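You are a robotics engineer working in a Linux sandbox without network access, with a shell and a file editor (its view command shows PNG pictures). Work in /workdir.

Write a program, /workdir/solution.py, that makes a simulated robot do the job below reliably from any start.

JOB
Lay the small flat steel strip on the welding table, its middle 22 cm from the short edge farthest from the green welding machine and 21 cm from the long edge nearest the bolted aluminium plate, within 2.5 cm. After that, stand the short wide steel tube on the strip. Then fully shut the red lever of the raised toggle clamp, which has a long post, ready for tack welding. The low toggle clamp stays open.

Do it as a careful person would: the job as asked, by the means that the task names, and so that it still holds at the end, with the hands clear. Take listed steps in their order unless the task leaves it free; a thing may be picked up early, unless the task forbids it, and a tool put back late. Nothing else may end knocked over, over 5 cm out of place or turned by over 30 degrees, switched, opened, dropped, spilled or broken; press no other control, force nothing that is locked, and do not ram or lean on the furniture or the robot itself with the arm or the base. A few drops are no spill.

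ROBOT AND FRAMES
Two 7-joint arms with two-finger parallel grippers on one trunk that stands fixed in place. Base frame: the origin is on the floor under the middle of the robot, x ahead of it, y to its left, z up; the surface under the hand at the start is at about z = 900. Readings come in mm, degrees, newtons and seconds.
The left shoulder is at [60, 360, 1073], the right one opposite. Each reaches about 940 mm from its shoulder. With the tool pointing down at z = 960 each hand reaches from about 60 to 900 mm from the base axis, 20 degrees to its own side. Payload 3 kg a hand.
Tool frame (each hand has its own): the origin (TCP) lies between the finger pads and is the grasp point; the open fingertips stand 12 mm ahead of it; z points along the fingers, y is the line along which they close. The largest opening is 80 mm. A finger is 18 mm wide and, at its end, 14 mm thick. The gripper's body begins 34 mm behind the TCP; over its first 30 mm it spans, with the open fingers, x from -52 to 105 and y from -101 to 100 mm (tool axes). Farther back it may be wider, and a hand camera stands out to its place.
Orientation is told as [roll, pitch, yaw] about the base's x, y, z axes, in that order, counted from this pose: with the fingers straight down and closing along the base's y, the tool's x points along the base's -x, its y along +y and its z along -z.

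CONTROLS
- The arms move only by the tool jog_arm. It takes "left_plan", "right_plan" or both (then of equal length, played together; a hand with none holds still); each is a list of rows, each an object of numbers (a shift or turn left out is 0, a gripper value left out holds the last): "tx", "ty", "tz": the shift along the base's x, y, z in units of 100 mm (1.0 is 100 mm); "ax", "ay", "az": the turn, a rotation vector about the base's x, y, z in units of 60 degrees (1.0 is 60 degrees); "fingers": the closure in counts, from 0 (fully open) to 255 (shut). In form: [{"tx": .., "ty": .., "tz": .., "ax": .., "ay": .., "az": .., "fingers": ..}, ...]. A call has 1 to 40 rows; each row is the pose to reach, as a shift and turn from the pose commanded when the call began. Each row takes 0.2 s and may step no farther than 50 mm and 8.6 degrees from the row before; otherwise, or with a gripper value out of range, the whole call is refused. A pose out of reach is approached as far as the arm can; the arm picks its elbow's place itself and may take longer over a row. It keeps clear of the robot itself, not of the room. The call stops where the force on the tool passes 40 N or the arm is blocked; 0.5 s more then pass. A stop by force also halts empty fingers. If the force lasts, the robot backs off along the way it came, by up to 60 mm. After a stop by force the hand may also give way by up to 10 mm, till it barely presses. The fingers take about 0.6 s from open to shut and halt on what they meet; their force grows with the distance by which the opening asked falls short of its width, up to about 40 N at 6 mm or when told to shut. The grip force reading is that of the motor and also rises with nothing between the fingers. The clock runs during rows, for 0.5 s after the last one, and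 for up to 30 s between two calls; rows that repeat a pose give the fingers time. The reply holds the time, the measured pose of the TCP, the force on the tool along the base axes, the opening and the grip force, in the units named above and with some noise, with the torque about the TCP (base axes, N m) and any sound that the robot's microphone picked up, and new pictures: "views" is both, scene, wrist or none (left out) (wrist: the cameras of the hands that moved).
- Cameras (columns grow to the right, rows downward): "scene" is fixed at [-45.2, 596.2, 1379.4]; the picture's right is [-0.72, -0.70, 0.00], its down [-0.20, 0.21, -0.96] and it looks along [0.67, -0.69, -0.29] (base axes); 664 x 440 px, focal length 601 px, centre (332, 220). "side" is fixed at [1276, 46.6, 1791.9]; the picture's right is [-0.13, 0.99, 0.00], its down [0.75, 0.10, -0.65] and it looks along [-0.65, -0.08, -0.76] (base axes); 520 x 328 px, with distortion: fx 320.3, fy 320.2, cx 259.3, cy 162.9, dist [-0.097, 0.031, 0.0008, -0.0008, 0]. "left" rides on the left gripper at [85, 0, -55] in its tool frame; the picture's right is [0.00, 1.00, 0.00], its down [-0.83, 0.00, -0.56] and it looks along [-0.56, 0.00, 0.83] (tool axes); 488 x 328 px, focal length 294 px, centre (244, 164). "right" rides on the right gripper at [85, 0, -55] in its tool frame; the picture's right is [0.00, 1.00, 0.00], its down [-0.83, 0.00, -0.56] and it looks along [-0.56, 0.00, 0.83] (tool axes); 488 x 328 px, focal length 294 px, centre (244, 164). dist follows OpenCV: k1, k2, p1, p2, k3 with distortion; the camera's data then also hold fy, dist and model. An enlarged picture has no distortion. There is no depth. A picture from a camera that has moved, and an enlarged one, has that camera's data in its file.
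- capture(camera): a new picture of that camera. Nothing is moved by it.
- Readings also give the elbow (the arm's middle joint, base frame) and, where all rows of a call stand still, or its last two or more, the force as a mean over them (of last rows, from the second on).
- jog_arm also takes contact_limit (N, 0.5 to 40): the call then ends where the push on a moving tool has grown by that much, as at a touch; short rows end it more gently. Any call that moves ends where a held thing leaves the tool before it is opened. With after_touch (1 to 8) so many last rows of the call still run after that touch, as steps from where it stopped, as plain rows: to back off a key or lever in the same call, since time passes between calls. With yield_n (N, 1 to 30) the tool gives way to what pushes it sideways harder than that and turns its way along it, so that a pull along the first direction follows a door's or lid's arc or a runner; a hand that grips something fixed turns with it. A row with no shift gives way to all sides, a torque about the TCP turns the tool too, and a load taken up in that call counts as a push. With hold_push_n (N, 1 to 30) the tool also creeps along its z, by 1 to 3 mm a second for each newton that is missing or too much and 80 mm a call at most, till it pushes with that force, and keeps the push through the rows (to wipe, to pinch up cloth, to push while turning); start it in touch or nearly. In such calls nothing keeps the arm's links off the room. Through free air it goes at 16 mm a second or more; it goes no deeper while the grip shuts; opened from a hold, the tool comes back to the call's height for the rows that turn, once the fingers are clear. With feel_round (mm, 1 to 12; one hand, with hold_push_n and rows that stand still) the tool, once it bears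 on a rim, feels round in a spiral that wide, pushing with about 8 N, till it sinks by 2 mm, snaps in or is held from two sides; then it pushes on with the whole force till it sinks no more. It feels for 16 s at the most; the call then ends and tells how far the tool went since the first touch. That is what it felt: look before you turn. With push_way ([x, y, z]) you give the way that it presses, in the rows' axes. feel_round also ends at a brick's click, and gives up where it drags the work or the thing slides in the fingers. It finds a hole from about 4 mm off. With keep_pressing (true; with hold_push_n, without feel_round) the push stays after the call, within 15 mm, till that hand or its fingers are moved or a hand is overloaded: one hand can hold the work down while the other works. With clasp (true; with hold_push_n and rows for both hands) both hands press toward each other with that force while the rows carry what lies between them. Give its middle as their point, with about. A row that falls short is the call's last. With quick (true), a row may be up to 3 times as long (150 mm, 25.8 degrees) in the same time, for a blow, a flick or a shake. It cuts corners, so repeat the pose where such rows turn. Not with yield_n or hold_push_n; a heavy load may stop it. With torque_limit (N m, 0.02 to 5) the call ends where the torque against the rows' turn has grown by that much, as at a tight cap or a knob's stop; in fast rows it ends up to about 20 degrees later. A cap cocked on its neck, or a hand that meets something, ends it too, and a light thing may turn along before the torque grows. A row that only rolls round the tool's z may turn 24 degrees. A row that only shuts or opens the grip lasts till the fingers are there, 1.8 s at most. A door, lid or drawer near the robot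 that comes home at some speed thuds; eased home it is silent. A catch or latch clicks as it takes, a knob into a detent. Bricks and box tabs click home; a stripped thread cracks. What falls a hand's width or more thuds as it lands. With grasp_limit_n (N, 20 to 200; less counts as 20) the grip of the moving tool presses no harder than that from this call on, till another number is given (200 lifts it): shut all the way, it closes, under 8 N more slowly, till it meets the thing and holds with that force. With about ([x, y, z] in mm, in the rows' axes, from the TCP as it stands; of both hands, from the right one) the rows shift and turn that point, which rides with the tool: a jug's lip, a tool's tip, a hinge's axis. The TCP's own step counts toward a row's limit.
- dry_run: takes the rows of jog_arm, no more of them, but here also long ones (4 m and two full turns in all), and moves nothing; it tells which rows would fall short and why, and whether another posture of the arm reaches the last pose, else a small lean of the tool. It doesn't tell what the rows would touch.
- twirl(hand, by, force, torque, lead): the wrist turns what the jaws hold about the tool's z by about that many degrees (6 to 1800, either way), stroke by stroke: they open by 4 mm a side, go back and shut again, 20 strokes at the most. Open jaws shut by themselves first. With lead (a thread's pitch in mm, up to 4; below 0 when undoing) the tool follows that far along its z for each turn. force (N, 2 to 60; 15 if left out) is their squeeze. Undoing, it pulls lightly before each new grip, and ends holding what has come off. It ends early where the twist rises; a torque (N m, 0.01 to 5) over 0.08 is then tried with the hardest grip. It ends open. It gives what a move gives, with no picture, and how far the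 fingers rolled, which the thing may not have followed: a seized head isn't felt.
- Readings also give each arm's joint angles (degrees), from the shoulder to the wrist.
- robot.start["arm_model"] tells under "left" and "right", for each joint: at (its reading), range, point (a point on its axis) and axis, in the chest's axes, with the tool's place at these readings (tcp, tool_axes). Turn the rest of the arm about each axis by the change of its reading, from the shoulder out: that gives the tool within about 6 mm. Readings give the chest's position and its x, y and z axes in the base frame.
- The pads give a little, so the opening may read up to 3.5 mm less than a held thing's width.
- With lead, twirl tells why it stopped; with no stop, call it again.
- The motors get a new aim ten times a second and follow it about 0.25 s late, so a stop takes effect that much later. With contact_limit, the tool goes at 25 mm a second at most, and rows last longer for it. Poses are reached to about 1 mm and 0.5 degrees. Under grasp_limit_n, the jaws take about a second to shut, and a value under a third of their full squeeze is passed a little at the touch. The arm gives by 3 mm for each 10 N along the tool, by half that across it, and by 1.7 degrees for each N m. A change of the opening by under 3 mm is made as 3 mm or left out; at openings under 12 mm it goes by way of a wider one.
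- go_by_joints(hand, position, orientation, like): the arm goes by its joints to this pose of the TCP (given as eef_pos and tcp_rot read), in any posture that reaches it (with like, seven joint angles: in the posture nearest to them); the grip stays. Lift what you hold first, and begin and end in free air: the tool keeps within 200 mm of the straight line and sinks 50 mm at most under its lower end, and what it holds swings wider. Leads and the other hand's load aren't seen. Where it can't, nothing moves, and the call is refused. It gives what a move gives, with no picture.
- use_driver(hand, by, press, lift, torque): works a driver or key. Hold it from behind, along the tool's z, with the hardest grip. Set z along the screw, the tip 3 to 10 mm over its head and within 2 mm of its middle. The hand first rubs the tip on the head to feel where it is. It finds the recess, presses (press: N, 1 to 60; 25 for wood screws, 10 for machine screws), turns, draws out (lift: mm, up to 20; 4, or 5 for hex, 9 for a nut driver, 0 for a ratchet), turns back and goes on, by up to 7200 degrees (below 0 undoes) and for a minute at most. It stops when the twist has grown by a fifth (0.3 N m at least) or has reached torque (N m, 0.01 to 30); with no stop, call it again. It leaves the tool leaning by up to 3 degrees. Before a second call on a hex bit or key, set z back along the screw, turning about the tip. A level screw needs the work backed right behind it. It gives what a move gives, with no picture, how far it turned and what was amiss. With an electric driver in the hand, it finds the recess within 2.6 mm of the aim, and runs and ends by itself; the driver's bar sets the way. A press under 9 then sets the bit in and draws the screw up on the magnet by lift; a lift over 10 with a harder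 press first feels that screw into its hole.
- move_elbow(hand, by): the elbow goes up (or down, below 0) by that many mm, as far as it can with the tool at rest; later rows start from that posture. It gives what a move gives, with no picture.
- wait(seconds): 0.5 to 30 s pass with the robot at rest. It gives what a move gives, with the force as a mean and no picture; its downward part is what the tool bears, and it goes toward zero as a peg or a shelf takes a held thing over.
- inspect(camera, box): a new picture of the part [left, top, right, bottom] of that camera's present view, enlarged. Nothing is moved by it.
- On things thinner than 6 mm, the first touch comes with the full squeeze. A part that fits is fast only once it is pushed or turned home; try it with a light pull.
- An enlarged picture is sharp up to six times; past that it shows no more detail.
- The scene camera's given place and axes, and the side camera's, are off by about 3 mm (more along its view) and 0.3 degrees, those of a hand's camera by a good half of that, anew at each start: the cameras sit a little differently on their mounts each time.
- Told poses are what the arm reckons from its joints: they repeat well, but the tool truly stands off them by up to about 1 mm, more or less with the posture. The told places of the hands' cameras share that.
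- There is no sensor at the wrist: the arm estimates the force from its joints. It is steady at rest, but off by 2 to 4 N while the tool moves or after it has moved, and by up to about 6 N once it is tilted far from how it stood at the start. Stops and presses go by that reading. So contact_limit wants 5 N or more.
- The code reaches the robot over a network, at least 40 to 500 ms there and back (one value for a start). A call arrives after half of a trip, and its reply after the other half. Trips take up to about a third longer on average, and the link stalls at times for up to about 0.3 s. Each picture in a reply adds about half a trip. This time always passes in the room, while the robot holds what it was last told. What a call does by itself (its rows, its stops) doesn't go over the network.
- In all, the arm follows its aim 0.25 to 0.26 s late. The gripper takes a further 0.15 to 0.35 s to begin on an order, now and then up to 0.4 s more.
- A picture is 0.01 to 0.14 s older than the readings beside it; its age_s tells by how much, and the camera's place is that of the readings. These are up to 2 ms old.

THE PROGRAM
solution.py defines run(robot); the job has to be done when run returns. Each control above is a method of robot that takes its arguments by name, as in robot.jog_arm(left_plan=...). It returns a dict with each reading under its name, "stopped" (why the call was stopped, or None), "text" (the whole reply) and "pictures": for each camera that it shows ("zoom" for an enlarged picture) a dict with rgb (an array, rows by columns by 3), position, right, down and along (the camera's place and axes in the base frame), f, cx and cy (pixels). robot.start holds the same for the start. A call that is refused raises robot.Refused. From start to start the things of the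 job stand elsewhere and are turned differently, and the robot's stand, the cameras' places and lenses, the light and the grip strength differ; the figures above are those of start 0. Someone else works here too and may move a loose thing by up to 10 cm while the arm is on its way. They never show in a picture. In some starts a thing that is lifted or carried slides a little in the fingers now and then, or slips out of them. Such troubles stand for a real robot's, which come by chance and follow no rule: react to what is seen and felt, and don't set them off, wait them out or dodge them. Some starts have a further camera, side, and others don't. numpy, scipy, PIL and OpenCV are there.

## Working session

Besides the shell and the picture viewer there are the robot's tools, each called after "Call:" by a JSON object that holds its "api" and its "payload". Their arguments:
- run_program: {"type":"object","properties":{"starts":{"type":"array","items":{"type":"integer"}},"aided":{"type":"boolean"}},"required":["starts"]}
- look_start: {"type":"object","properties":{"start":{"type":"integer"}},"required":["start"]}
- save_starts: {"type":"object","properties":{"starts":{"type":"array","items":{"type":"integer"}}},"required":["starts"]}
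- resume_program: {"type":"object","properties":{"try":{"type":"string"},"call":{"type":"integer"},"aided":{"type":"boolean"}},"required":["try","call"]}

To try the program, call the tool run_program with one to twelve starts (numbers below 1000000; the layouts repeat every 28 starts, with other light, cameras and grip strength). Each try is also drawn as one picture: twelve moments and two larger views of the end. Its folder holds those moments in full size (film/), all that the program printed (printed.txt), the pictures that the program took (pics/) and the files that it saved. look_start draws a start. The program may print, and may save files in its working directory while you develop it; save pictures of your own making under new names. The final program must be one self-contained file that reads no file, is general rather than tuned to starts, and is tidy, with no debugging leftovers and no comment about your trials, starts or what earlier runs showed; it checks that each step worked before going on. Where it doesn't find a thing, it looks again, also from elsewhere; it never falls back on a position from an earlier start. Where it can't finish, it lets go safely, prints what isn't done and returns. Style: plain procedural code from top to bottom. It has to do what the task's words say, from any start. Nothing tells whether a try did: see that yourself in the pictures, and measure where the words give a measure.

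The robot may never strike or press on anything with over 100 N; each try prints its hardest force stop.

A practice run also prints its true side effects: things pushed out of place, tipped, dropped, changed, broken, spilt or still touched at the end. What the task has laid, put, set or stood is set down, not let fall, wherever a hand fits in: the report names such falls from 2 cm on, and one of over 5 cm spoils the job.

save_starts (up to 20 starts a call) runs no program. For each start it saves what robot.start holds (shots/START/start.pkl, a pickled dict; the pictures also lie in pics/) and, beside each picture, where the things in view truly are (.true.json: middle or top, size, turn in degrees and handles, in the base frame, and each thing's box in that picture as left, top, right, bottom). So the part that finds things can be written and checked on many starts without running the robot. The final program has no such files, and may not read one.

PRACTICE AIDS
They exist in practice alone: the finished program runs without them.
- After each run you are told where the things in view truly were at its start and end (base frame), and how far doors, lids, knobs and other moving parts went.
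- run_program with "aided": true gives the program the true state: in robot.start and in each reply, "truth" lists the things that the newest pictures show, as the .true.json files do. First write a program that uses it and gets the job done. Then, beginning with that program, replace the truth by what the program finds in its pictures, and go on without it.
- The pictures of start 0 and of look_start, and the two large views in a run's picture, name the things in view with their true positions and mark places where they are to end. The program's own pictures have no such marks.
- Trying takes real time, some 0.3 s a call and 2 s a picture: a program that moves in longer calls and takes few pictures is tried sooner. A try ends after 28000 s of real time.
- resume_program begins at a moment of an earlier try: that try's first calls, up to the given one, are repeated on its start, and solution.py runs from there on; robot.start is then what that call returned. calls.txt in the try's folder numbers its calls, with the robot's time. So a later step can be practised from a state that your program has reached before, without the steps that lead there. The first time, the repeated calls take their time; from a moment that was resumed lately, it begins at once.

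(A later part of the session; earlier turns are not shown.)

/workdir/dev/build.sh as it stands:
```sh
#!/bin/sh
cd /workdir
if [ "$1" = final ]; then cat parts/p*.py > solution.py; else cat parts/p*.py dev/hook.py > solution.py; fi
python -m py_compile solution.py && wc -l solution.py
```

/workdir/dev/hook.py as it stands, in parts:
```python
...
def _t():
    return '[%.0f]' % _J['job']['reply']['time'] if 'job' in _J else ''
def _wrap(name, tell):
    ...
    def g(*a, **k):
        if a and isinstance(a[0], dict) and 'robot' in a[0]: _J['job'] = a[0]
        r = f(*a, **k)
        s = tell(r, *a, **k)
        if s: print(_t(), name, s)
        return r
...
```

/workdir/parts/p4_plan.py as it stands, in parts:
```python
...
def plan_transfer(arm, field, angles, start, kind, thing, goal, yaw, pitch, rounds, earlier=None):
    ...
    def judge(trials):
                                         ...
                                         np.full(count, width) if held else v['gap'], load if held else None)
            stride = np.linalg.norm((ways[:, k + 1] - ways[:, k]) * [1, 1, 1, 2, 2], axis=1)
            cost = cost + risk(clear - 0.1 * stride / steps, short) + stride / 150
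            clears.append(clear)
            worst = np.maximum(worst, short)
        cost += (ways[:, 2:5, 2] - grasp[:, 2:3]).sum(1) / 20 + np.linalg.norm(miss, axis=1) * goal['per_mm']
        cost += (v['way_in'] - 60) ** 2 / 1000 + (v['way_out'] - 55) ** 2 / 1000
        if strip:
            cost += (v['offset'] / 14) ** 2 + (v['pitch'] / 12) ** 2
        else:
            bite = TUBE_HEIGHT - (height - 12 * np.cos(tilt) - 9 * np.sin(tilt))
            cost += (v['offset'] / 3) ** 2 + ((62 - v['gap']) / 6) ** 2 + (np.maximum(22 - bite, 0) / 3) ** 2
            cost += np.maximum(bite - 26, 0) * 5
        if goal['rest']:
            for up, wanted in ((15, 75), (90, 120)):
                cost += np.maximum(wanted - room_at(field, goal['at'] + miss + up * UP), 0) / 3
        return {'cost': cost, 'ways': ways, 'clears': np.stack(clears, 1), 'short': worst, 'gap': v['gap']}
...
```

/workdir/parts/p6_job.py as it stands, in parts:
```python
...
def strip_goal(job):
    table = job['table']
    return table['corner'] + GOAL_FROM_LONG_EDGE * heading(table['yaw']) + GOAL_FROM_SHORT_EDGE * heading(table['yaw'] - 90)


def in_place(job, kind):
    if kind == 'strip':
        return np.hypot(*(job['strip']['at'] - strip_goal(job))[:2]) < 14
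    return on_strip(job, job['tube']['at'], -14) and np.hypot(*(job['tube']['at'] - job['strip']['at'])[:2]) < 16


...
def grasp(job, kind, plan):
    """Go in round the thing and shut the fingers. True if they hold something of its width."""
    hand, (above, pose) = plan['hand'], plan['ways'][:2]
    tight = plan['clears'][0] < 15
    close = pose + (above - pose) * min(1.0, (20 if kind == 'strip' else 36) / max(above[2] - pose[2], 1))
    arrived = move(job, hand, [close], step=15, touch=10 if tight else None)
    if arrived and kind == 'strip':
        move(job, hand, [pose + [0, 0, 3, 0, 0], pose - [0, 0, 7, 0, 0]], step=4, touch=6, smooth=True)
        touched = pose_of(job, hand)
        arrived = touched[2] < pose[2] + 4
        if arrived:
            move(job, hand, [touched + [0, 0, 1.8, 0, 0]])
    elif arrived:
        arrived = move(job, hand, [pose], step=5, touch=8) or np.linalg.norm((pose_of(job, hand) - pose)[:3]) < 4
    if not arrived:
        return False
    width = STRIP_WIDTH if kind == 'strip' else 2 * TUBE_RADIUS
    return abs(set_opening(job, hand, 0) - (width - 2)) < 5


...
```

Call:
{"api": "run_program", "payload": {"starts": [13,28], "aided": true}}

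```text
start 13: the program ran to its end; ended at 166 s after 106 calls; force stops 0; side effects: none; picture: runs/012_start13/film.png
truly, at the start (base frame, mm): steel coupon middle [594.0, -38.0, 903.0], turned 180.0 degrees; welding table rear corner top [650.0, -60.0, 900.0], turned 90.0 degrees; tube offcut middle [826.0, -33.0, 915.0], turned 32.0 degrees; raised bench clamp lever middle [556.0, 156.0, 1080.0], turned to 0.7 degrees (shut 118.0, open 0.0); raised bench clamp pad middle [628.0, 16.0, 1074.0], turned to -0.0 degrees (shut -25.0, open 35.0); raised bench clamp arm middle [588.0, 94.0, 1049.0], turned to 0.5 degrees (shut 0.0, open 43.0); low bench clamp lever middle [661.0, 150.0, 1033.0], turned to 0.3 degrees (shut 104.0, open 0.0); raised bench clamp middle [538.0, 191.0, 935.0], turned 117.0 degrees
truly, at the end (base frame, mm): steel coupon middle [595.0, -35.0, 903.0], turned 179.0 degrees; welding table rear corner top [650.0, -60.0, 900.0], turned 90.0 degrees; tube offcut middle [826.0, -33.0, 915.0], turned 32.0 degrees; raised bench clamp lever middle [556.0, 156.0, 1080.0], turned to 0.7 degrees (shut 118.0, open 0.0); raised bench clamp pad middle [628.0, 16.0, 1074.0], turned to -0.0 degrees (shut -25.0, open 35.0); low bench clamp pad middle [741.0, -1.0, 988.0], turned to -0.0 degrees (shut -25.0, open 35.0); pendant lead middle [548.0, 65.0, 830.0]; low bench clamp arm middle [698.0, 80.0, 986.0], turned to 0.1 degrees (shut 0.0, open 28.0); raised bench clamp arm middle [588.0, 94.0, 1049.0], turned to 0.5 degrees (shut 0.0, open 43.0); raised bench clamp middle [538.0, 191.0, 935.0], turned 117.0 degrees; low bench clamp lever middle [661.0, 150.0, 1033.0], turned to 0.3 degrees (shut 104.0, open 0.0); low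 bench clamp middle [639.0, 190.0, 911.0], turned 118.0 degrees; black pointer cone middle [474.0, -272.0, 928.0], turned 90.0 degrees; long stop pin middle [613.0, 239.0, 873.0], turned -90.0 degrees; long stop pin middle [715.0, 239.0, 873.0], turned -90.0 degrees; pendant power switch middle [988.0, -86.0, 964.0], turned to 12.0 degrees (shut -12.0, open 12.0)
truly, parts that move: raised bench clamp lever turns from 118 (shut) to 0 (open) degrees: 0.7 at the start, 0.7 to 0.7 on the way, 0.7 at the end; raised bench clamp pad turns from -25 (shut) to 35 (open) degrees: -0 at the start, -0 to -0 on the way, -0 at the end; raised bench clamp arm turns from 0 (shut) to 43 (open) degrees: 0.5 at the start, 0.5 to 0.5 on the way, 0.5 at the end; low bench clamp lever turns from 104 (shut) to 0 (open) degrees: 0.3 at the start, 0.3 to 0.3 on the way, 0.3 at the end; low bench clamp pad turns from -25 (shut) to 35 (open) degrees: -0 at the start, -0 to -0 on the way, -0 at the end; low bench clamp arm turns from 0 (shut) to 28 (open) degrees: 0.1 at the start, 0.1 to 0.1 on the way, 0.1 at the end; pendant power switch turns from -12 (shut) to 12 (open) degrees: 12 at the start, 12 to 12 on the way, 12 at the end
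12 35 0.8 touch 914.6 (model 913.6) at 915.6 [0.0, 0.6, 0.1] 49.6 41.0 True lifted [ 0.  0. 17.] 0 moved [ 0.  1. 19.] 0 49.6
12 20 0.8 touch 914.2 (model 913.6) at 915.5 [-1.7, 0.6, 0.4] 49.6 40.9 True lifted [-1. -1. 18.] 0 moved [ 0.  0. 18.] 0 49.6
8 40 0.8 touch 913.8 (model 913.1) at 915.0 [0.1, 0.4, 1.8] 49.6 41.0 True lifted [-1.  0. 18.] 0 moved [ 0.  0. 19.] 0 49.6
16 30 0.8 touch 914.6 (model 914.0) at 915.7 [1.0, -0.1, 1.2] 49.6 41.4 True lifted [ 0.  0. 18.] 0 moved [-1.  0. 18.] 0 49.6
21 21 1.8 touch 915.0 (model 914.4) at 916.5 [-0.8, -0.4, 1.2] 49.3 40.9 True lifted [ 0.  0. 18.] 0 moved [ 1.  0. 19.] 1 49.3
12 35 0.8 touch 914.2 (model 913.6) at 915.6 [-1.1, -1.3, 2.3] 49.6 41.1 True lifted [ 0.  0. 17.] 0 moved [ 1.  0. 19.] 0 49.6
24 10 0.8 touch 915.5 (model 914.6) at 916.7 [0.5, -0.5, 1.4] 49.3 40.8 True lifted [-1.  0. 17.] 0 moved [ 0.  0. 18.] 0 49.3
12 20 0.8 touch 914.4 (model 913.6) at 915.4 [0.2, -0.8, 0.8] 49.6 41.0 True lifted [ 0.  0. 18.] 0 moved [ 0.  1. 18.] 0 49.6

start 28: the program ran to its end; ended at 185 s after 106 calls; force stops 0; side effects: none; picture: runs/012_start28/film.png
truly, at the start (base frame, mm): steel coupon middle [604.0, -51.0, 903.0], turned -180.0 degrees; welding table rear corner top [650.0, -60.0, 900.0], turned 90.0 degrees; tube offcut middle [960.0, -194.0, 915.0], turned -149.0 degrees; raised bench clamp lever middle [556.0, 156.0, 1080.0], turned to 0.7 degrees (shut 118.0, open 0.0); raised bench clamp pad middle [628.0, 16.0, 1074.0], turned to -0.0 degrees (shut -25.0, open 35.0); low bench clamp lever middle [661.0, 150.0, 1033.0], turned to 0.3 degrees (shut 104.0, open 0.0); raised bench clamp arm middle [588.0, 94.0, 1049.0], turned to 0.5 degrees (shut 0.0, open 43.0); low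 bench clamp pad middle [741.0, -1.0, 988.0], turned to -0.0 degrees (shut -25.0, open 35.0); black pointer cone middle [497.0, -153.0, 928.0], turned 90.0 degrees; raised bench clamp middle [538.0, 191.0, 935.0], turned 117.0 degrees; low bench clamp arm middle [698.0, 80.0, 986.0], turned to 0.1 degrees (shut 0.0, open 28.0); low bench clamp middle [639.0, 190.0, 911.0], turned 118.0 degrees
truly, at the end (base frame, mm): steel coupon middle [607.0, -49.0, 903.0], turned 178.0 degrees; welding table rear corner top [650.0, -60.0, 900.0], turned 90.0 degrees; tube offcut middle [960.0, -194.0, 915.0], turned -149.0 degrees; raised bench clamp lever middle [556.0, 156.0, 1080.0], turned to 0.7 degrees (shut 118.0, open 0.0); black pointer cone middle [497.0, -153.0, 928.0], turned 90.0 degrees; low bench clamp pad middle [741.0, -1.0, 988.0], turned to -0.0 degrees (shut -25.0, open 35.0); raised bench clamp pad middle [628.0, 16.0, 1074.0], turned to -0.0 degrees (shut -25.0, open 35.0); low bench clamp arm middle [698.0, 80.0, 986.0], turned to 0.1 degrees (shut 0.0, open 28.0); pendant lead middle [548.0, 65.0, 830.0]; raised bench clamp arm middle [588.0, 94.0, 1049.0], turned to 0.5 degrees (shut 0.0, open 43.0); low bench clamp lever middle [661.0, 150.0, 1033.0], turned to 0.3 degrees (shut 104.0, open 0.0); raised bench clamp middle [538.0, 191.0, 935.0], turned 117.0 degrees; low bench clamp middle [639.0, 190.0, 911.0], turned 118.0 degrees; long stop pin middle [613.0, 239.0, 873.0], turned -90.0 degrees; long stop pin middle [715.0, 239.0, 873.0], turned -90.0 degrees; pendant power switch middle [988.0, -86.0, 964.0], turned to 12.0 degrees (shut -12.0, open 12.0)
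truly, parts that move: raised bench clamp lever turns from 118 (shut) to 0 (open) degrees: 0.7 at the start, 0.7 to 0.7 on the way, 0.7 at the end; raised bench clamp pad turns from -25 (shut) to 35 (open) degrees: -0 at the start, -0 to -0 on the way, -0 at the end; low bench clamp lever turns from 104 (shut) to 0 (open) degrees: 0.3 at the start, 0.3 to 0.3 on the way, 0.3 at the end; raised bench clamp arm turns from 0 (shut) to 43 (open) degrees: 0.5 at the start, 0.5 to 0.5 on the way, 0.5 at the end; low bench clamp pad turns from -25 (shut) to 35 (open) degrees: -0 at the start, -0 to -0 on the way, -0 at the end; low bench clamp arm turns from 0 (shut) to 28 (open) degrees: 0.1 at the start, 0.1 to 0.1 on the way, 0.1 at the end; pendant power switch turns from -12 (shut) to 12 (open) degrees: 12 at the start, 12 to 12 on the way, 12 at the end; emergency stop button slides from 0 (shut) to 5 (open) mm: 0 at the start, 0 to 0 on the way, 0 at the end
12 35 0.8 touch 914.1 (model 913.6) at 914.9 [1.3, -1.6, -0.1] 49.8 26.0 True lifted [-1.  0. 18.] 0 moved [ 0.  0. 19.] 0 49.8
12 20 0.8 touch 913.9 (model 913.6) at 915.1 [1.5, -2.1, 1.2] 49.8 25.9 True lifted [ 0. -1. 18.] 0 moved [ 0.  0. 18.] 0 49.8
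8 40 0.8 touch 913.2 (model 913.1) at 913.6 [1.0, -0.8, -1.0] 49.8 25.8 True lifted [ 0. -1. 18.] 0 moved [ 0.  0. 19.] 1 49.8
16 30 0.8 touch 914.6 (model 914.0) at 915.4 [0.5, -2.5, -0.5] 49.8 26.1 True lifted [-1.  0. 18.] 0 moved [ 1.  0. 18.] 0 49.8
21 21 1.8 touch 915.0 (model 914.4) at 916.6 [-0.1, -0.8, 0.0] 49.8 26.4 True lifted [-1. -1. 13.] 12 moved [ 0. -1. 13.] 12 49.8
12 35 0.8 touch 913.9 (model 913.6) at 914.8 [-0.3, 0.6, -0.1] 49.8 26.0 True lifted [ 1.  0. 17.] 0 moved [ 0.  0. 19.] 0 49.8
24 10 0.8 touch 914.9 (model 914.6) at 915.7 [0.7, -0.6, 0.3] 49.8 25.8 True lifted [ 0. -1. 18.] 0 moved [ 0. -1. 17.] 0 49.8
12 20 0.8 touch 914.0 (model 913.6) at 914.0 [1.2, -0.5, 0.1] 49.8 26.3 True lifted [ 0.  0. 18.] 1 moved [ 0.  1. 18.] 0 49.8
```

```bash
cd /workdir/dev && python - <<'E'
import re
def sub(f,a,b):
    s=open(f).read(); assert a in s,a; open(f,'w').write(s.replace(a,b))
sub('../parts/p6_job.py','touched + [0, 0, 1.8, 0, 0]','touched + [0, 0, 0.8, 0, 0]')
sub('../parts/p6_job.py',"strip_goal(job))[:2]) < 14","strip_goal(job))[:2]) < 12")
sub('../parts/p4_plan.py',"(v['offset'] / 14) ** 2 + (v['pitch'] / 12) ** 2","(v['offset'] / 18) ** 2 + (v['pitch'] / 9) ** 2")
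sub('hook.py',"if s: print(_t(), name, s)","if s: print(_t(), name, s, file=_F, flush=True)")
sub('hook.py',"_J = {}","_J = {}; _F = open('log.txt', 'w')")
E
./build.sh; ls ../runs/010_start0 ../runs/010_start0/film | head -40
```

```text
1080 solution.py
../runs/010_start0:
calls.txt
film
film.png
log.pkl
pics
printed.txt
solution.py

../runs/010_start0/film:
00_0s.png
01_13s.png
02_26s.png
03_37s.png
04_64s.png
05_74s.png
06_80s.png
07_111s.png
08_127s.png
09_141s.png
10_165s.png
11_183s.png
```

Call:
{"api": "run_program", "payload": {"starts": [1,2,3,4,5,6]}}

```text
start 1: the program ran to its end; ended at 269 s after 99 calls; force stops 0; side effects: none; picture: runs/013_start1/film.png
truly, at the start (base frame, mm): steel coupon middle [558.0, -35.0, 903.0], turned -180.0 degrees; welding table rear corner top [650.0, -110.0, 900.0], turned 90.0 degrees; tube offcut middle [979.0, -229.0, 915.0], turned -59.0 degrees; raised bench clamp lever middle [556.0, 106.0, 1080.0], turned to 0.7 degrees (shut 118.0, open 0.0); raised bench clamp pad middle [628.0, -34.0, 1074.0], turned to -0.0 degrees (shut -25.0, open 35.0); raised bench clamp arm middle [588.0, 44.0, 1049.0], turned to 0.5 degrees (shut 0.0, open 43.0); low bench clamp lever middle [661.0, 100.0, 1033.0], turned to 0.3 degrees (shut 104.0, open 0.0); raised bench clamp middle [538.0, 141.0, 935.0], turned 117.0 degrees; black pointer cone middle [497.0, -337.0, 928.0], turned 90.0 degrees; low bench clamp pad middle [741.0, -51.0, 988.0], turned to -0.0 degrees (shut -25.0, open 35.0); low bench clamp arm middle [698.0, 30.0, 986.0], turned to 0.1 degrees (shut 0.0, open 28.0)
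truly, at the end (base frame, mm): steel coupon middle [647.0, -50.0, 903.0], turned 170.0 degrees; welding table rear corner top [650.0, -110.0, 900.0], turned 90.0 degrees; tube offcut middle [648.0, -51.0, 921.0], turned 4.0 degrees; raised bench clamp lever middle [536.0, 144.0, 1012.0], turned to 118.2 degrees (shut 118.0, open 0.0); black pointer cone middle [497.0, -337.0, 928.0], turned 90.0 degrees
truly, parts that move: raised bench clamp lever turns from 118 (shut) to 0 (open) degrees: 0.7 at the start, 0.7 to 118.2 on the way, 118.2 at the end; raised bench clamp pad turns from -25 (shut) to 35 (open) degrees: -0 at the start, -0 to -0 on the way, 0 at the end; raised bench clamp arm turns from 0 (shut) to 43 (open) degrees: 0.5 at the start, 0.5 to 42.4 on the way, 42.3 at the end; low bench clamp lever turns from 104 (shut) to 0 (open) degrees: 0.3 at the start, 0.3 to 0.3 on the way, 0.3 at the end; low bench clamp pad turns from -25 (shut) to 35 (open) degrees: -0 at the start, -0 to -0 on the way, -0 at the end; low bench clamp arm turns from 0 (shut) to 28 (open) degrees: 0.1 at the start, 0.1 to 0.1 on the way, 0.1 at the end; emergency stop button slides from 0 (shut) to 5 (open) mm: 0 at the start, 0 to 0 on the way, 0 at the end; torch trigger turns from 0 (shut) to 9 (open) degrees: -0 at the start, -0 to -0 on the way, -0 at the end
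cpu 72 [268]

start 2: the program ran to its end; ended at 165 s after 77 calls; force stops 0; side effects: none; picture: runs/013_start2/film.png
truly, at the start (base frame, mm): steel coupon middle [543.0, -43.0, 903.0], turned -180.0 degrees; welding table rear corner top [600.0, -110.0, 900.0], turned 90.0 degrees; tube offcut middle [972.0, -307.0, 915.0], turned 100.0 degrees; raised bench clamp lever middle [506.0, 107.0, 1080.0], turned to 0.7 degrees (shut 118.0, open 0.0); low bench clamp lever middle [611.0, 100.0, 1033.0], turned to 0.3 degrees (shut 104.0, open 0.0); raised bench clamp arm middle [538.0, 44.0, 1049.0], turned to 0.5 degrees (shut 0.0, open 43.0); raised bench clamp pad middle [578.0, -34.0, 1074.0], turned to -0.0 degrees (shut -25.0, open 35.0); raised bench clamp middle [488.0, 141.0, 935.0], turned 117.0 degrees; low bench clamp arm middle [648.0, 30.0, 986.0], turned to 0.1 degrees (shut 0.0, open 28.0); low bench clamp middle [589.0, 140.0, 911.0], turned 118.0 degrees; low bench clamp pad middle [691.0, -51.0, 988.0], turned to -0.0 degrees (shut -25.0, open 35.0); long stop pin middle [563.0, 189.0, 873.0], turned -90.0 degrees; long stop pin middle [665.0, 189.0, 873.0], turned -90.0 degrees; black pointer cone middle [447.0, -337.0, 928.0], turned 90.0 degrees
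truly, at the end (base frame, mm): steel coupon middle [598.0, -49.0, 903.0], turned 170.0 degrees; welding table rear corner top [600.0, -110.0, 900.0], turned 90.0 degrees; tube offcut middle [598.0, -49.0, 921.0], turned 165.0 degrees; raised bench clamp lever middle [486.0, 144.0, 1012.0], turned to 118.2 degrees (shut 118.0, open 0.0); black pointer cone middle [447.0, -337.0, 928.0], turned 90.0 degrees
truly, parts that move: raised bench clamp lever turns from 118 (shut) to 0 (open) degrees: 0.7 at the start, 0.7 to 118.2 on the way, 118.2 at the end; low bench clamp lever turns from 104 (shut) to 0 (open) degrees: 0.3 at the start, 0.3 to 0.3 on the way, 0.3 at the end; raised bench clamp arm turns from 0 (shut) to 43 (open) degrees: 0.5 at the start, 0.5 to 42.4 on the way, 42.3 at the end; raised bench clamp pad turns from -25 (shut) to 35 (open) degrees: -0 at the start, -0 to -0 on the way, 0 at the end; low bench clamp arm turns from 0 (shut) to 28 (open) degrees: 0.1 at the start, 0.1 to 0.1 on the way, 0.1 at the end; low bench clamp pad turns from -25 (shut) to 35 (open) degrees: -0 at the start, -0 to -0 on the way, -0 at the end; emergency stop button slides from 0 (shut) to 5 (open) mm: 0 at the start, 0 to 0 on the way, 0 at the end; torch trigger turns from 0 (shut) to 9 (open) degrees: -0 at the start, -0 to -0 on the way, -0 at the end
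cpu 40 [165]

start 3: the program ran to its end; ended at 168 s after 77 calls; force stops 0; side effects: none; picture: runs/013_start3/film.png
truly, at the start (base frame, mm): steel coupon middle [638.0, -209.0, 903.0], turned -180.0 degrees; welding table rear corner top [600.0, -110.0, 900.0], turned 90.0 degrees; tube offcut middle [886.0, -230.0, 915.0], turned 4.0 degrees; raised bench clamp lever middle [506.0, 106.0, 1080.0], turned to 0.7 degrees (shut 118.0, open 0.0); raised bench clamp arm middle [538.0, 44.0, 1049.0], turned to 0.5 degrees (shut 0.0, open 43.0); low bench clamp lever middle [611.0, 100.0, 1033.0], turned to 0.3 degrees (shut 104.0, open 0.0); raised bench clamp pad middle [578.0, -34.0, 1074.0], turned to -0.0 degrees (shut -25.0, open 35.0); raised bench clamp middle [488.0, 141.0, 935.0], turned 117.0 degrees; low bench clamp arm middle [648.0, 30.0, 986.0], turned to 0.1 degrees (shut 0.0, open 28.0); black pointer cone middle [419.0, -317.0, 928.0], turned 90.0 degrees; low bench clamp middle [589.0, 140.0, 911.0], turned 118.0 degrees; low bench clamp pad middle [691.0, -51.0, 988.0], turned to -0.0 degrees (shut -25.0, open 35.0)
truly, at the end (base frame, mm): steel coupon middle [596.0, -50.0, 903.0], turned 176.0 degrees; welding table rear corner top [600.0, -110.0, 900.0], turned 90.0 degrees; tube offcut middle [597.0, -51.0, 921.0], turned 37.0 degrees; raised bench clamp lever middle [486.0, 144.0, 1012.0], turned to 118.2 degrees (shut 118.0, open 0.0); black pointer cone middle [419.0, -317.0, 928.0], turned 90.0 degrees
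truly, parts that move: raised bench clamp lever turns from 118 (shut) to 0 (open) degrees: 0.7 at the start, 0.7 to 118.2 on the way, 118.2 at the end; raised bench clamp arm turns from 0 (shut) to 43 (open) degrees: 0.5 at the start, 0.5 to 42.4 on the way, 42.3 at the end; low bench clamp lever turns from 104 (shut) to 0 (open) degrees: 0.3 at the start, 0.3 to 0.3 on the way, 0.3 at the end; raised bench clamp pad turns from -25 (shut) to 35 (open) degrees: -0 at the start, -0 to -0 on the way, 0 at the end; low bench clamp arm turns from 0 (shut) to 28 (open) degrees: 0.1 at the start, 0.1 to 0.1 on the way, 0.1 at the end; low bench clamp pad turns from -25 (shut) to 35 (open) degrees: -0 at the start, -0 to -0 on the way, -0 at the end; emergency stop button slides from 0 (shut) to 5 (open) mm: 0 at the start, 0 to 0 on the way, 0 at the end; torch trigger turns from 0 (shut) to 9 (open) degrees: -0 at the start, -0 to -0 on the way, -0 at the end
cpu 43 [168]

start 4: the program ran to its end; ended at 170 s after 77 calls; force stops 0; side effects: none; picture: runs/013_start4/film.png
truly, at the start (base frame, mm): steel coupon middle [741.0, -267.0, 903.0], turned 180.0 degrees; welding table rear corner top [650.0, -160.0, 900.0], turned 90.0 degrees; tube offcut middle [904.0, -348.0, 915.0], turned 29.0 degrees; raised bench clamp lever middle [556.0, 56.0, 1080.0], turned to 0.7 degrees (shut 118.0, open 0.0); raised bench clamp arm middle [588.0, -6.0, 1049.0], turned to 0.5 degrees (shut 0.0, open 43.0); raised bench clamp pad middle [628.0, -84.0, 1074.0], turned to -0.0 degrees (shut -25.0, open 35.0); low bench clamp lever middle [661.0, 50.0, 1033.0], turned to 0.3 degrees (shut 104.0, open 0.0); raised bench clamp middle [538.0, 91.0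, 935.0], turned 117.0 degrees; low bench clamp pad middle [741.0, -101.0, 988.0], turned to -0.0 degrees (shut -25.0, open 35.0); black pointer cone middle [497.0, -251.0, 928.0], turned 90.0 degrees; low bench clamp arm middle [698.0, -20.0, 986.0], turned to 0.1 degrees (shut 0.0, open 28.0); low bench clamp middle [639.0, 90.0, 911.0], turned 118.0 degrees; long stop pin middle [613.0, 139.0, 873.0], turned -90.0 degrees
truly, at the end (base frame, mm): steel coupon middle [646.0, -100.0, 903.0], turned 175.0 degrees; welding table rear corner top [650.0, -160.0, 900.0], turned 90.0 degrees; tube offcut middle [646.0, -101.0, 921.0], turned 50.0 degrees; raised bench clamp lever middle [536.0, 94.0, 1012.0], turned to 118.2 degrees (shut 118.0, open 0.0); black pointer cone middle [497.0, -251.0, 928.0], turned 90.0 degrees
truly, parts that move: raised bench clamp lever turns from 118 (shut) to 0 (open) degrees: 0.7 at the start, 0.7 to 118.2 on the way, 118.2 at the end; raised bench clamp arm turns from 0 (shut) to 43 (open) degrees: 0.5 at the start, 0.5 to 42.4 on the way, 42.3 at the end; raised bench clamp pad turns from -25 (shut) to 35 (open) degrees: -0 at the start, -0 to -0 on the way, 0 at the end; low bench clamp lever turns from 104 (shut) to 0 (open) degrees: 0.3 at the start, 0.3 to 0.3 on the way, 0.3 at the end; low bench clamp pad turns from -25 (shut) to 35 (open) degrees: -0 at the start, -0 to -0 on the way, -0 at the end; low bench clamp arm turns from 0 (shut) to 28 (open) degrees: 0.1 at the start, 0.1 to 0.1 on the way, 0.1 at the end; emergency stop button slides from 0 (shut) to 5 (open) mm: 0 at the start, 0 to 0 on the way, 0 at the end; torch trigger turns from 0 (shut) to 9 (open) degrees: -0 at the start, -0 to -0 on the way, -0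 at the end
cpu 45 [170]

start 5: the program ran to its end; ended at 163 s after 79 calls; force stops 0; side effects: none; picture: runs/013_start5/film.png
truly, at the start (base frame, mm): steel coupon middle [552.0, -68.0, 903.0], turned 180.0 degrees; welding table rear corner top [650.0, -110.0, 900.0], turned 90.0 degrees; tube offcut middle [906.0, -150.0, 915.0], turned 87.0 degrees; raised bench clamp lever middle [556.0, 106.0, 1080.0], turned to 0.7 degrees (shut 118.0, open 0.0); raised bench clamp pad middle [628.0, -34.0, 1074.0], turned to -0.0 degrees (shut -25.0, open 35.0); raised bench clamp arm middle [588.0, 44.0, 1049.0], turned to 0.5 degrees (shut 0.0, open 43.0); low bench clamp lever middle [661.0, 100.0, 1033.0], turned to 0.3 degrees (shut 104.0, open 0.0); low bench clamp pad middle [741.0, -51.0, 988.0], turned to -0.0 degrees (shut -25.0, open 35.0); raised bench clamp middle [538.0, 141.0, 935.0], turned 117.0 degrees; low bench clamp arm middle [698.0, 30.0, 986.0], turned to 0.1 degrees (shut 0.0, open 28.0); low bench clamp middle [639.0, 140.0, 911.0], turned 118.0 degrees; black pointer cone middle [497.0, -317.0, 928.0], turned 90.0 degrees; long stop pin middle [613.0, 189.0, 873.0], turned -90.0 degrees; long stop pin middle [715.0, 189.0, 873.0], turned -90.0 degrees
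truly, at the end (base frame, mm): steel coupon middle [647.0, -51.0, 903.0], turned 172.0 degrees; welding table rear corner top [650.0, -110.0, 900.0], turned 90.0 degrees; tube offcut middle [648.0, -52.0, 921.0], turned 116.0 degrees; raised bench clamp lever middle [536.0, 144.0, 1012.0], turned to 118.2 degrees (shut 118.0, open 0.0); black pointer cone middle [497.0, -317.0, 928.0], turned 90.0 degrees
truly, parts that move: raised bench clamp lever turns from 118 (shut) to 0 (open) degrees: 0.7 at the start, 0.7 to 118.2 on the way, 118.2 at the end; raised bench clamp pad turns from -25 (shut) to 35 (open) degrees: -0 at the start, -0 to -0 on the way, 0 at the end; raised bench clamp arm turns from 0 (shut) to 43 (open) degrees: 0.5 at the start, 0.5 to 42.4 on the way, 42.3 at the end; low bench clamp lever turns from 104 (shut) to 0 (open) degrees: 0.3 at the start, 0.3 to 0.3 on the way, 0.3 at the end; low bench clamp pad turns from -25 (shut) to 35 (open) degrees: -0 at the start, -0 to -0 on the way, -0 at the end; low bench clamp arm turns from 0 (shut) to 28 (open) degrees: 0.1 at the start, 0.1 to 0.1 on the way, 0.1 at the end; emergency stop button slides from 0 (shut) to 5 (open) mm: 0 at the start, 0 to 0 on the way, 0 at the end; torch trigger turns from 0 (shut) to 9 (open) degrees: -0 at the start, -0 to -0 on the way, -0 at the end
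cpu 39 [163]

start 6: the program ran to its end; ended at 160 s after 77 calls; force stops 0; side effects: none; picture: runs/013_start6/film.png
truly, at the start (base frame, mm): steel coupon middle [650.0, -48.0, 903.0], turned -180.0 degrees; welding table rear corner top [650.0, -60.0, 900.0], turned 90.0 degrees; tube offcut middle [852.0, -98.0, 915.0], turned -38.0 degrees; raised bench clamp lever middle [556.0, 157.0, 1080.0], turned to 0.7 degrees (shut 118.0, open 0.0); raised bench clamp arm middle [588.0, 94.0, 1049.0], turned to 0.5 degrees (shut 0.0, open 43.0); raised bench clamp pad middle [628.0, 16.0, 1074.0], turned to -0.0 degrees (shut -25.0, open 35.0); low bench clamp lever middle [661.0, 150.0, 1033.0], turned to 0.3 degrees (shut 104.0, open 0.0); raised bench clamp middle [538.0, 191.0, 935.0], turned 117.0 degrees; black pointer cone middle [473.0, -272.0, 928.0], turned 90.0 degrees; low bench clamp pad middle [741.0, -1.0, 988.0], turned to -0.0 degrees (shut -25.0, open 35.0)
truly, at the end (base frame, mm): steel coupon middle [647.0, -1.0, 903.0], turned 172.0 degrees; welding table rear corner top [650.0, -60.0, 900.0], turned 90.0 degrees; tube offcut middle [648.0, -1.0, 921.0], turned -25.0 degrees; raised bench clamp lever middle [536.0, 194.0, 1012.0], turned to 118.2 degrees (shut 118.0, open 0.0); black pointer cone middle [473.0, -272.0, 928.0], turned 90.0 degrees
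truly, parts that move: raised bench clamp lever turns from 118 (shut) to 0 (open) degrees: 0.7 at the start, 0.7 to 118.2 on the way, 118.2 at the end; raised bench clamp arm turns from 0 (shut) to 43 (open) degrees: 0.5 at the start, 0.5 to 42.4 on the way, 42.3 at the end; raised bench clamp pad turns from -25 (shut) to 35 (open) degrees: -0 at the start, -0 to -0 on the way, 0 at the end; low bench clamp lever turns from 104 (shut) to 0 (open) degrees: 0.3 at the start, 0.3 to 0.3 on the way, 0.3 at the end; low bench clamp pad turns from -25 (shut) to 35 (open) degrees: -0 at the start, -0 to -0 on the way, -0 at the end; low bench clamp arm turns from 0 (shut) to 28 (open) degrees: 0.1 at the start, 0.1 to 0.1 on the way, 0.1 at the end; emergency stop button slides from 0 (shut) to 5 (open) mm: 0 at the start, 0 to 0 on the way, 0 at the end; pliers handle turns from 0 (shut) to 24 (open) degrees: 0.1 at the start, 0.1 to 0.1 on the way, 0.1 at the end
cpu 42 [160]
```

```bash
cd /workdir/runs && cat > ../dev/lg.sh <<'E'
#!/bin/sh
# brief log: leaves out the routine lines
for d in "$@"; do echo "== $d"; grep -v -E 'survey|n=12|touch 6 stopped in row [0-9]+ \(right hand\): the force|touch 9 stopped|carry True|lever_stands False|push_lever True|grasp True|spot .* n=1 \[' $d/log.txt | cut -c1-210; done
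E
chmod +x ../dev/lg.sh; ../dev/lg.sh 013_start*
```

```text
== 013_start1
[51] spot strip n=13 [558.7 -35.6 901. ] yaw 91.0 score 0.83
[51] spot tube n=13 [ 979.5 -229.9  901. ] yaw 0.0 score 0.82
[51] choose_transfer right rest=False cost 15 clr [37. 18. 31. 47. 28. 31. 35.] short 0.0 [ 91.  17.  31.   0.  72.  61.  52.  10. -11.  -0.  -0.]
[105] choose_transfer right rest=True cost 23 clr [24. 25. 34. 34. 34. 24. 34.] short 0.2 [199. -47.   3.  25.  60.  50.  49.  10.  13.  65.  -6.]
[170] choose_transfer right rest=False cost 10 clr [23. 28. 34. 36. 22. 26. 31.] short 0.0 [30. 30.  1. 24. 63. 62. 38. 10. 41. -0. -0.]
== 013_start2
[37] choose_transfer right rest=False cost 12 clr [33. 30. 34. 48. 29. 32. 37.] short 0.0 [ 91.  18.  31.   0.  72.  62.  50.  10. -10.  -0.   0.]
[82] choose_transfer right rest=False cost 19 clr [16. 26. 34. 28. 27. 22. 30.] short 0.1 [ 5. 36.  4. 27. 61. 59. 45. 19. 61. -0.  0.]
== 013_start3
[37] choose_transfer right rest=False cost 19 clr [21. 16. 31. 50. 24. 25. 32.] short 0.0 [91. 10. 42.  0. 72. 62. 50. 10. -5. -0. -0.]
[86] choose_transfer right rest=False cost 13 clr [23. 28. 34. 34. 22. 26. 28.] short 0.0 [39. 30.  1. 24. 62. 60. 45. 11. 32. -0. -3.]
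== 013_start4
[36] choose_transfer right rest=False cost 22 clr [18. 19. 43. 47. 24. 25. 31.] short 0.0 [91. 12. 39.  0. 72. 80. 53. 55. -6. -0. -0.]
[87] choose_transfer right rest=False cost 14 clr [22. 25. 33. 35. 23. 27. 30.] short 0.0 [57. 30.  2. 23. 61. 58. 40. 16. 15. -0. -3.]
== 013_start5
[36] choose_transfer right rest=False cost 12 clr [40. 45. 50. 50. 26. 29. 34.] short 0.0 [92. 17. 33.  0. 72. 63. 49. 10. -9. -0.  0.]
[80] choose_transfer right rest=False cost 12 clr [21. 27. 33. 33. 21. 25. 29.] short 0.0 [45. 31.  2. 24. 61. 57. 39. 12. 28. -0. -0.]
== 013_start6
[36] choose_transfer right rest=False cost 11 clr [41. 46. 51. 48. 27. 30. 34.] short 0.0 [91. 16. 32.  0. 72. 62. 52. 10. -9.  0. -0.]
[80] choose_transfer right rest=False cost 11 clr [21. 27. 33. 33. 22. 26. 30.] short 0.0 [59. 31.  2. 23. 61. 58. 41. 12. 14.  0.  0.]
```

Call:
{"api": "run_program", "payload": {"starts": [10,14,17,18,21,24]}}

```text
start 10: the program ran to its end; ended at 164 s after 79 calls; force stops 0; side effects: none; picture: runs/014_start10/film.png
truly, at the start (base frame, mm): steel coupon middle [409.0, -208.0, 903.0], turned -180.0 degrees; welding table rear corner top [550.0, -110.0, 900.0], turned 90.0 degrees; tube offcut middle [894.0, -207.0, 915.0], turned -76.0 degrees; raised bench clamp lever middle [456.0, 106.0, 1080.0], turned to 0.7 degrees (shut 118.0, open 0.0); raised bench clamp pad middle [528.0, -34.0, 1074.0], turned to -0.0 degrees (shut -25.0, open 35.0); low bench clamp lever middle [561.0, 100.0, 1033.0], turned to 0.3 degrees (shut 104.0, open 0.0); raised bench clamp arm middle [488.0, 44.0, 1049.0], turned to 0.5 degrees (shut 0.0, open 43.0); low bench clamp pad middle [641.0, -51.0, 988.0], turned to -0.0 degrees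 (shut -25.0, open 35.0); raised bench clamp middle [438.0, 141.0, 935.0], turned 117.0 degrees; low bench clamp arm middle [598.0, 30.0, 986.0], turned to 0.1 degrees (shut 0.0, open 28.0); low bench clamp middle [539.0, 140.0, 911.0], turned 118.0 degrees; black pointer cone middle [372.0, -327.0, 928.0], turned 90.0 degrees; long stop pin middle [615.0, 189.0, 873.0], turned -90.0 degrees
truly, at the end (base frame, mm): steel coupon middle [546.0, -52.0, 903.0], turned 174.0 degrees; welding table rear corner top [550.0, -110.0, 900.0], turned 90.0 degrees; tube offcut middle [545.0, -52.0, 921.0], turned -71.0 degrees; raised bench clamp lever middle [436.0, 144.0, 1012.0], turned to 118.2 degrees (shut 118.0, open 0.0); black pointer cone middle [372.0, -327.0, 928.0], turned 90.0 degrees
truly, parts that move: raised bench clamp lever turns from 118 (shut) to 0 (open) degrees: 0.7 at the start, 0.7 to 118.2 on the way, 118.2 at the end; raised bench clamp pad turns from -25 (shut) to 35 (open) degrees: -0 at the start, -0 to -0 on the way, 0 at the end; low bench clamp lever turns from 104 (shut) to 0 (open) degrees: 0.3 at the start, 0.3 to 0.3 on the way, 0.3 at the end; raised bench clamp arm turns from 0 (shut) to 43 (open) degrees: 0.5 at the start, 0.5 to 42.4 on the way, 42.3 at the end; low bench clamp pad turns from -25 (shut) to 35 (open) degrees: -0 at the start, -0 to -0 on the way, -0 at the end; low bench clamp arm turns from 0 (shut) to 28 (open) degrees: 0.1 at the start, 0.1 to 0.1 on the way, 0.1 at the end; emergency stop button slides from 0 (shut) to 5 (open) mm: 0 at the start, 0 to 0 on the way, 0 at the end; torch trigger turns from 0 (shut) to 9 (open) degrees: -0 at the start, -0 to -0 on the way, -0 at the end
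cpu 38 [164]

start 14: the program ran to its end; ended at 185 s after 77 calls; force stops 0; side effects: none; picture: runs/014_start14/film.png
truly, at the start (base frame, mm): steel coupon middle [747.0, -127.0, 903.0], turned -180.0 degrees; welding table rear corner top [600.0, -160.0, 900.0], turned 90.0 degrees; tube offcut middle [786.0, -248.0, 915.0], turned 60.0 degrees; raised bench clamp lever middle [506.0, 57.0, 1080.0], turned to 0.7 degrees (shut 118.0, open 0.0); raised bench clamp pad middle [578.0, -84.0, 1074.0], turned to -0.0 degrees (shut -25.0, open 35.0); raised bench clamp arm middle [538.0, -6.0, 1049.0], turned to 0.5 degrees (shut 0.0, open 43.0); low bench clamp lever middle [611.0, 50.0, 1033.0], turned to 0.3 degrees (shut 104.0, open 0.0); raised bench clamp middle [488.0, 91.0, 935.0], turned 117.0 degrees; black pointer cone middle [447.0, -250.0, 928.0], turned 90.0 degrees; low bench clamp arm middle [648.0, -20.0, 986.0], turned to 0.1 degrees (shut 0.0, open 28.0); low bench clamp pad middle [691.0, -101.0, 988.0], turned to -0.0 degrees (shut -25.0, open 35.0); low bench clamp middle [589.0, 90.0, 911.0], turned 118.0 degrees
truly, at the end (base frame, mm): steel coupon middle [597.0, -99.0, 903.0], turned 176.0 degrees; welding table rear corner top [600.0, -160.0, 900.0], turned 90.0 degrees; tube offcut middle [598.0, -100.0, 921.0], turned 110.0 degrees; raised bench clamp lever middle [486.0, 94.0, 1012.0], turned to 118.2 degrees (shut 118.0, open 0.0); black pointer cone middle [447.0, -250.0, 928.0], turned 90.0 degrees
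truly, parts that move: raised bench clamp lever turns from 118 (shut) to 0 (open) degrees: 0.7 at the start, 0.7 to 118.2 on the way, 118.2 at the end; raised bench clamp pad turns from -25 (shut) to 35 (open) degrees: -0 at the start, -0 to -0 on the way, 0 at the end; raised bench clamp arm turns from 0 (shut) to 43 (open) degrees: 0.5 at the start, 0.5 to 42.4 on the way, 42.3 at the end; low bench clamp lever turns from 104 (shut) to 0 (open) degrees: 0.3 at the start, 0.3 to 0.3 on the way, 0.3 at the end; low bench clamp arm turns from 0 (shut) to 28 (open) degrees: 0.1 at the start, 0.1 to 0.1 on the way, 0.1 at the end; low bench clamp pad turns from -25 (shut) to 35 (open) degrees: -0 at the start, -0 to -0 on the way, -0 at the end; emergency stop button slides from 0 (shut) to 5 (open) mm: 0 at the start, 0 to 0 on the way, 0 at the end; torch trigger turns from 0 (shut) to 9 (open) degrees: -0 at the start, -0 to -0 on the way, -0 at the end
cpu 40 [185]

start 17: the program ran to its end; ended at 259 s after 114 calls; force stops 0; side effects: none; picture: runs/014_start17/film.png
truly, at the start (base frame, mm): steel coupon middle [702.0, -128.0, 903.0], turned -180.0 degrees; welding table rear corner top [650.0, -160.0, 900.0], turned 90.0 degrees; tube offcut middle [814.0, 20.0, 915.0], turned -96.0 degrees; raised bench clamp lever middle [556.0, 56.0, 1080.0], turned to 0.7 degrees (shut 118.0, open 0.0); raised bench clamp pad middle [628.0, -84.0, 1074.0], turned to -0.0 degrees (shut -25.0, open 35.0); low bench clamp lever middle [661.0, 50.0, 1033.0], turned to 0.3 degrees (shut 104.0, open 0.0); raised bench clamp arm middle [588.0, -6.0, 1049.0], turned to 0.5 degrees (shut 0.0, open 43.0); raised bench clamp middle [538.0, 91.0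, 935.0], turned 117.0 degrees; low bench clamp middle [639.0, 90.0, 911.0], turned 118.0 degrees; long stop pin middle [613.0, 139.0, 873.0], turned -90.0 degrees; black pointer cone middle [497.0, -265.0, 928.0], turned 90.0 degrees; low bench clamp arm middle [698.0, -20.0, 986.0], turned to 0.1 degrees (shut 0.0, open 28.0)
truly, at the end (base frame, mm): steel coupon middle [648.0, -100.0, 903.0], turned 171.0 degrees; welding table rear corner top [650.0, -160.0, 900.0], turned 90.0 degrees; tube offcut middle [650.0, -97.0, 921.0], turned -87.0 degrees; raised bench clamp lever middle [536.0, 94.0, 1012.0], turned to 118.2 degrees (shut 118.0, open 0.0); black pointer cone middle [497.0, -265.0, 928.0], turned 90.0 degrees
truly, parts that move: raised bench clamp lever turns from 118 (shut) to 0 (open) degrees: 0.7 at the start, 0.7 to 118.2 on the way, 118.2 at the end; raised bench clamp pad turns from -25 (shut) to 35 (open) degrees: -0 at the start, -0 to -0 on the way, 0 at the end; low bench clamp lever turns from 104 (shut) to 0 (open) degrees: 0.3 at the start, 0.3 to 0.3 on the way, 0.3 at the end; raised bench clamp arm turns from 0 (shut) to 43 (open) degrees: 0.5 at the start, 0.5 to 42.4 on the way, 42.3 at the end; low bench clamp arm turns from 0 (shut) to 28 (open) degrees: 0.1 at the start, 0.1 to 0.1 on the way, 0.1 at the end; low bench clamp pad turns from -25 (shut) to 35 (open) degrees: -0 at the start, -0 to -0 on the way, -0 at the end; emergency stop button slides from 0 (shut) to 5 (open) mm: 0 at the start, 0 to 0 on the way, 0 at the end; torch trigger turns from 0 (shut) to 9 (open) degrees: -0 at the start, -0 to -0 on the way, -0 at the end
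cpu 94 [259]

start 18: the program ran to its end; ended at 250 s after 97 calls; force stops 0; side effects: none; picture: runs/014_start18/film.png
truly, at the start (base frame, mm): steel coupon middle [426.0, -151.0, 903.0], turned -180.0 degrees; welding table rear corner top [550.0, -210.0, 900.0], turned 90.0 degrees; tube offcut middle [865.0, -57.0, 915.0], turned 116.0 degrees; raised bench clamp lever middle [456.0, 6.0, 1080.0], turned to 0.7 degrees (shut 118.0, open 0.0); raised bench clamp pad middle [528.0, -134.0, 1074.0], turned to -0.0 degrees (shut -25.0, open 35.0); raised bench clamp arm middle [488.0, -56.0, 1049.0], turned to 0.5 degrees (shut 0.0, open 43.0); low bench clamp lever middle [561.0, 0.0, 1033.0], turned to 0.3 degrees (shut 104.0, open 0.0); raised bench clamp middle [438.0, 41.0, 935.0], turned 117.0 degrees; low bench clamp pad middle [641.0, -151.0, 988.0], turned to -0.0 degrees (shut -25.0, open 35.0); low bench clamp arm middle [598.0, -70.0, 986.0], turned to 0.1 degrees (shut 0.0, open 28.0); low bench clamp middle [539.0, 40.0, 911.0], turned 118.0 degrees
truly, at the end (base frame, mm): steel coupon middle [547.0, -151.0, 903.0], turned 175.0 degrees; welding table rear corner top [550.0, -210.0, 900.0], turned 90.0 degrees; tube offcut middle [547.0, -152.0, 921.0], turned -154.0 degrees; raised bench clamp lever middle [437.0, 44.0, 1012.0], turned to 118.2 degrees (shut 118.0, open 0.0); black pointer cone middle [397.0, -315.0, 928.0], turned 90.0 degrees
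truly, parts that move: raised bench clamp lever turns from 118 (shut) to 0 (open) degrees: 0.7 at the start, 0.7 to 118.2 on the way, 118.2 at the end; raised bench clamp pad turns from -25 (shut) to 35 (open) degrees: -0 at the start, -0 to -0 on the way, 0 at the end; raised bench clamp arm turns from 0 (shut) to 43 (open) degrees: 0.5 at the start, 0.5 to 42.4 on the way, 42.3 at the end; low bench clamp lever turns from 104 (shut) to 0 (open) degrees: 0.3 at the start, 0.3 to 0.3 on the way, 0.3 at the end; low bench clamp pad turns from -25 (shut) to 35 (open) degrees: -0 at the start, -0 to -0 on the way, -0 at the end; low bench clamp arm turns from 0 (shut) to 28 (open) degrees: 0.1 at the start, 0.1 to 0.1 on the way, 0.1 at the end; emergency stop button slides from 0 (shut) to 5 (open) mm: 0 at the start, 0 to 0 on the way, 0 at the end; pliers handle turns from 0 (shut) to 24 (open) degrees: 0.1 at the start, 0.1 to 0.1 on the way, 0.1 at the end
cpu 85 [250]

start 21: the program ran to its end; ended at 198 s after 79 calls; force stops 0; side effects: none; picture: runs/014_start21/film.png
truly, at the start (base frame, mm): steel coupon middle [809.0, -137.0, 903.0], turned 180.0 degrees; welding table rear corner top [700.0, -160.0, 900.0], turned 90.0 degrees; tube offcut middle [933.0, -131.0, 915.0], turned 78.0 degrees; raised bench clamp lever middle [606.0, 56.0, 1080.0], turned to 0.7 degrees (shut 118.0, open 0.0); raised bench clamp pad middle [678.0, -84.0, 1074.0], turned to -0.0 degrees (shut -25.0, open 35.0); raised bench clamp arm middle [638.0, -6.0, 1049.0], turned to 0.5 degrees (shut 0.0, open 43.0); low bench clamp lever middle [711.0, 50.0, 1033.0], turned to 0.3 degrees (shut 104.0, open 0.0); raised bench clamp middle [588.0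, 91.0, 935.0], turned 117.0 degrees; black pointer cone middle [547.0, -268.0, 928.0], turned 90.0 degrees
truly, at the end (base frame, mm): steel coupon middle [696.0, -100.0, 903.0], turned 173.0 degrees; welding table rear corner top [700.0, -160.0, 900.0], turned 90.0 degrees; tube offcut middle [696.0, -100.0, 921.0], turned 98.0 degrees; raised bench clamp lever middle [586.0, 94.0, 1012.0], turned to 118.2 degrees (shut 118.0, open 0.0)
truly, parts that move: raised bench clamp lever turns from 118 (shut) to 0 (open) degrees: 0.7 at the start, 0.7 to 118.2 on the way, 118.2 at the end; raised bench clamp pad turns from -25 (shut) to 35 (open) degrees: -0 at the start, -0 to -0 on the way, 0 at the end; raised bench clamp arm turns from 0 (shut) to 43 (open) degrees: 0.5 at the start, 0.5 to 42.4 on the way, 42.3 at the end; low bench clamp lever turns from 104 (shut) to 0 (open) degrees: 0.3 at the start, 0.3 to 0.3 on the way, 0.3 at the end; low bench clamp arm turns from 0 (shut) to 28 (open) degrees: 0.1 at the start, 0.1 to 0.1 on the way, 0.1 at the end; low bench clamp pad turns from -25 (shut) to 35 (open) degrees: -0 at the start, -0 to -0 on the way, -0 at the end; torch trigger turns from 0 (shut) to 9 (open) degrees: -0 at the start, -0 to -0 on the way, -0 at the end; pendant power switch turns from -12 (shut) to 12 (open) degrees: 12 at the start, 12 to 12 on the way, 12 at the end
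cpu 57 [198]

start 24: the program ran to its end; ended at 231 s after 95 calls; force stops 0; side effects: none; picture: runs/014_start24/film.png
truly, at the start (base frame, mm): steel coupon middle [456.0, -193.0, 903.0], turned 180.0 degrees; welding table rear corner top [500.0, -160.0, 900.0], turned 90.0 degrees; tube offcut middle [790.0, 42.0, 915.0], turned 7.0 degrees; raised bench clamp lever middle [406.0, 56.0, 1080.0], turned to 0.7 degrees (shut 118.0, open 0.0); raised bench clamp pad middle [478.0, -84.0, 1074.0], turned to -0.0 degrees (shut -25.0, open 35.0); low bench clamp pad middle [591.0, -101.0, 988.0], turned to -0.0 degrees (shut -25.0, open 35.0); raised bench clamp arm middle [438.0, -6.0, 1049.0], turned to 0.5 degrees (shut 0.0, open 43.0); low bench clamp lever middle [511.0, 50.0, 1033.0], turned to 0.3 degrees (shut 104.0, open 0.0); low bench clamp arm middle [548.0, -20.0, 986.0], turned to 0.1 degrees (shut 0.0, open 28.0); raised bench clamp middle [388.0, 91.0, 935.0], turned 117.0 degrees; black pointer cone middle [347.0, -288.0, 928.0], turned 90.0 degrees; low bench clamp middle [489.0, 90.0, 911.0], turned 118.0 degrees; pendant power switch middle [838.0, -186.0, 964.0], turned to 12.0 degrees (shut -12.0, open 12.0); emergency stop button middle [838.0, -71.0, 979.0], slid to 0.0 (shut 0.0, open 5.0); long stop pin middle [565.0, 139.0, 873.0], turned -90.0 degrees; long stop pin middle [463.0, 139.0, 873.0], turned -90.0 degrees
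truly, at the end (base frame, mm): steel coupon middle [496.0, -100.0, 903.0], turned 175.0 degrees; welding table rear corner top [500.0, -160.0, 900.0], turned 90.0 degrees; tube offcut middle [497.0, -99.0, 921.0], turned 93.0 degrees; raised bench clamp lever middle [386.0, 94.0, 1012.0], turned to 118.2 degrees (shut 118.0, open 0.0); black pointer cone middle [347.0, -288.0, 928.0], turned 90.0 degrees
truly, parts that move: raised bench clamp lever turns from 118 (shut) to 0 (open) degrees: 0.7 at the start, 0.7 to 118.2 on the way, 118.2 at the end; raised bench clamp pad turns from -25 (shut) to 35 (open) degrees: -0 at the start, -0 to -0 on the way, 0 at the end; low bench clamp pad turns from -25 (shut) to 35 (open) degrees: -0 at the start, -0 to -0 on the way, -0 at the end; raised bench clamp arm turns from 0 (shut) to 43 (open) degrees: 0.5 at the start, 0.5 to 42.4 on the way, 42.3 at the end; low bench clamp lever turns from 104 (shut) to 0 (open) degrees: 0.3 at the start, 0.3 to 0.3 on the way, 0.3 at the end; low bench clamp arm turns from 0 (shut) to 28 (open) degrees: 0.1 at the start, 0.1 to 0.1 on the way, 0.1 at the end; pendant power switch turns from -12 (shut) to 12 (open) degrees: 12 at the start, 12 to 12 on the way, 12 at the end; emergency stop button slides from 0 (shut) to 5 (open) mm: 0 at the start, 0 to 0 on the way, 0 at the end
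cpu 67 [231]
```

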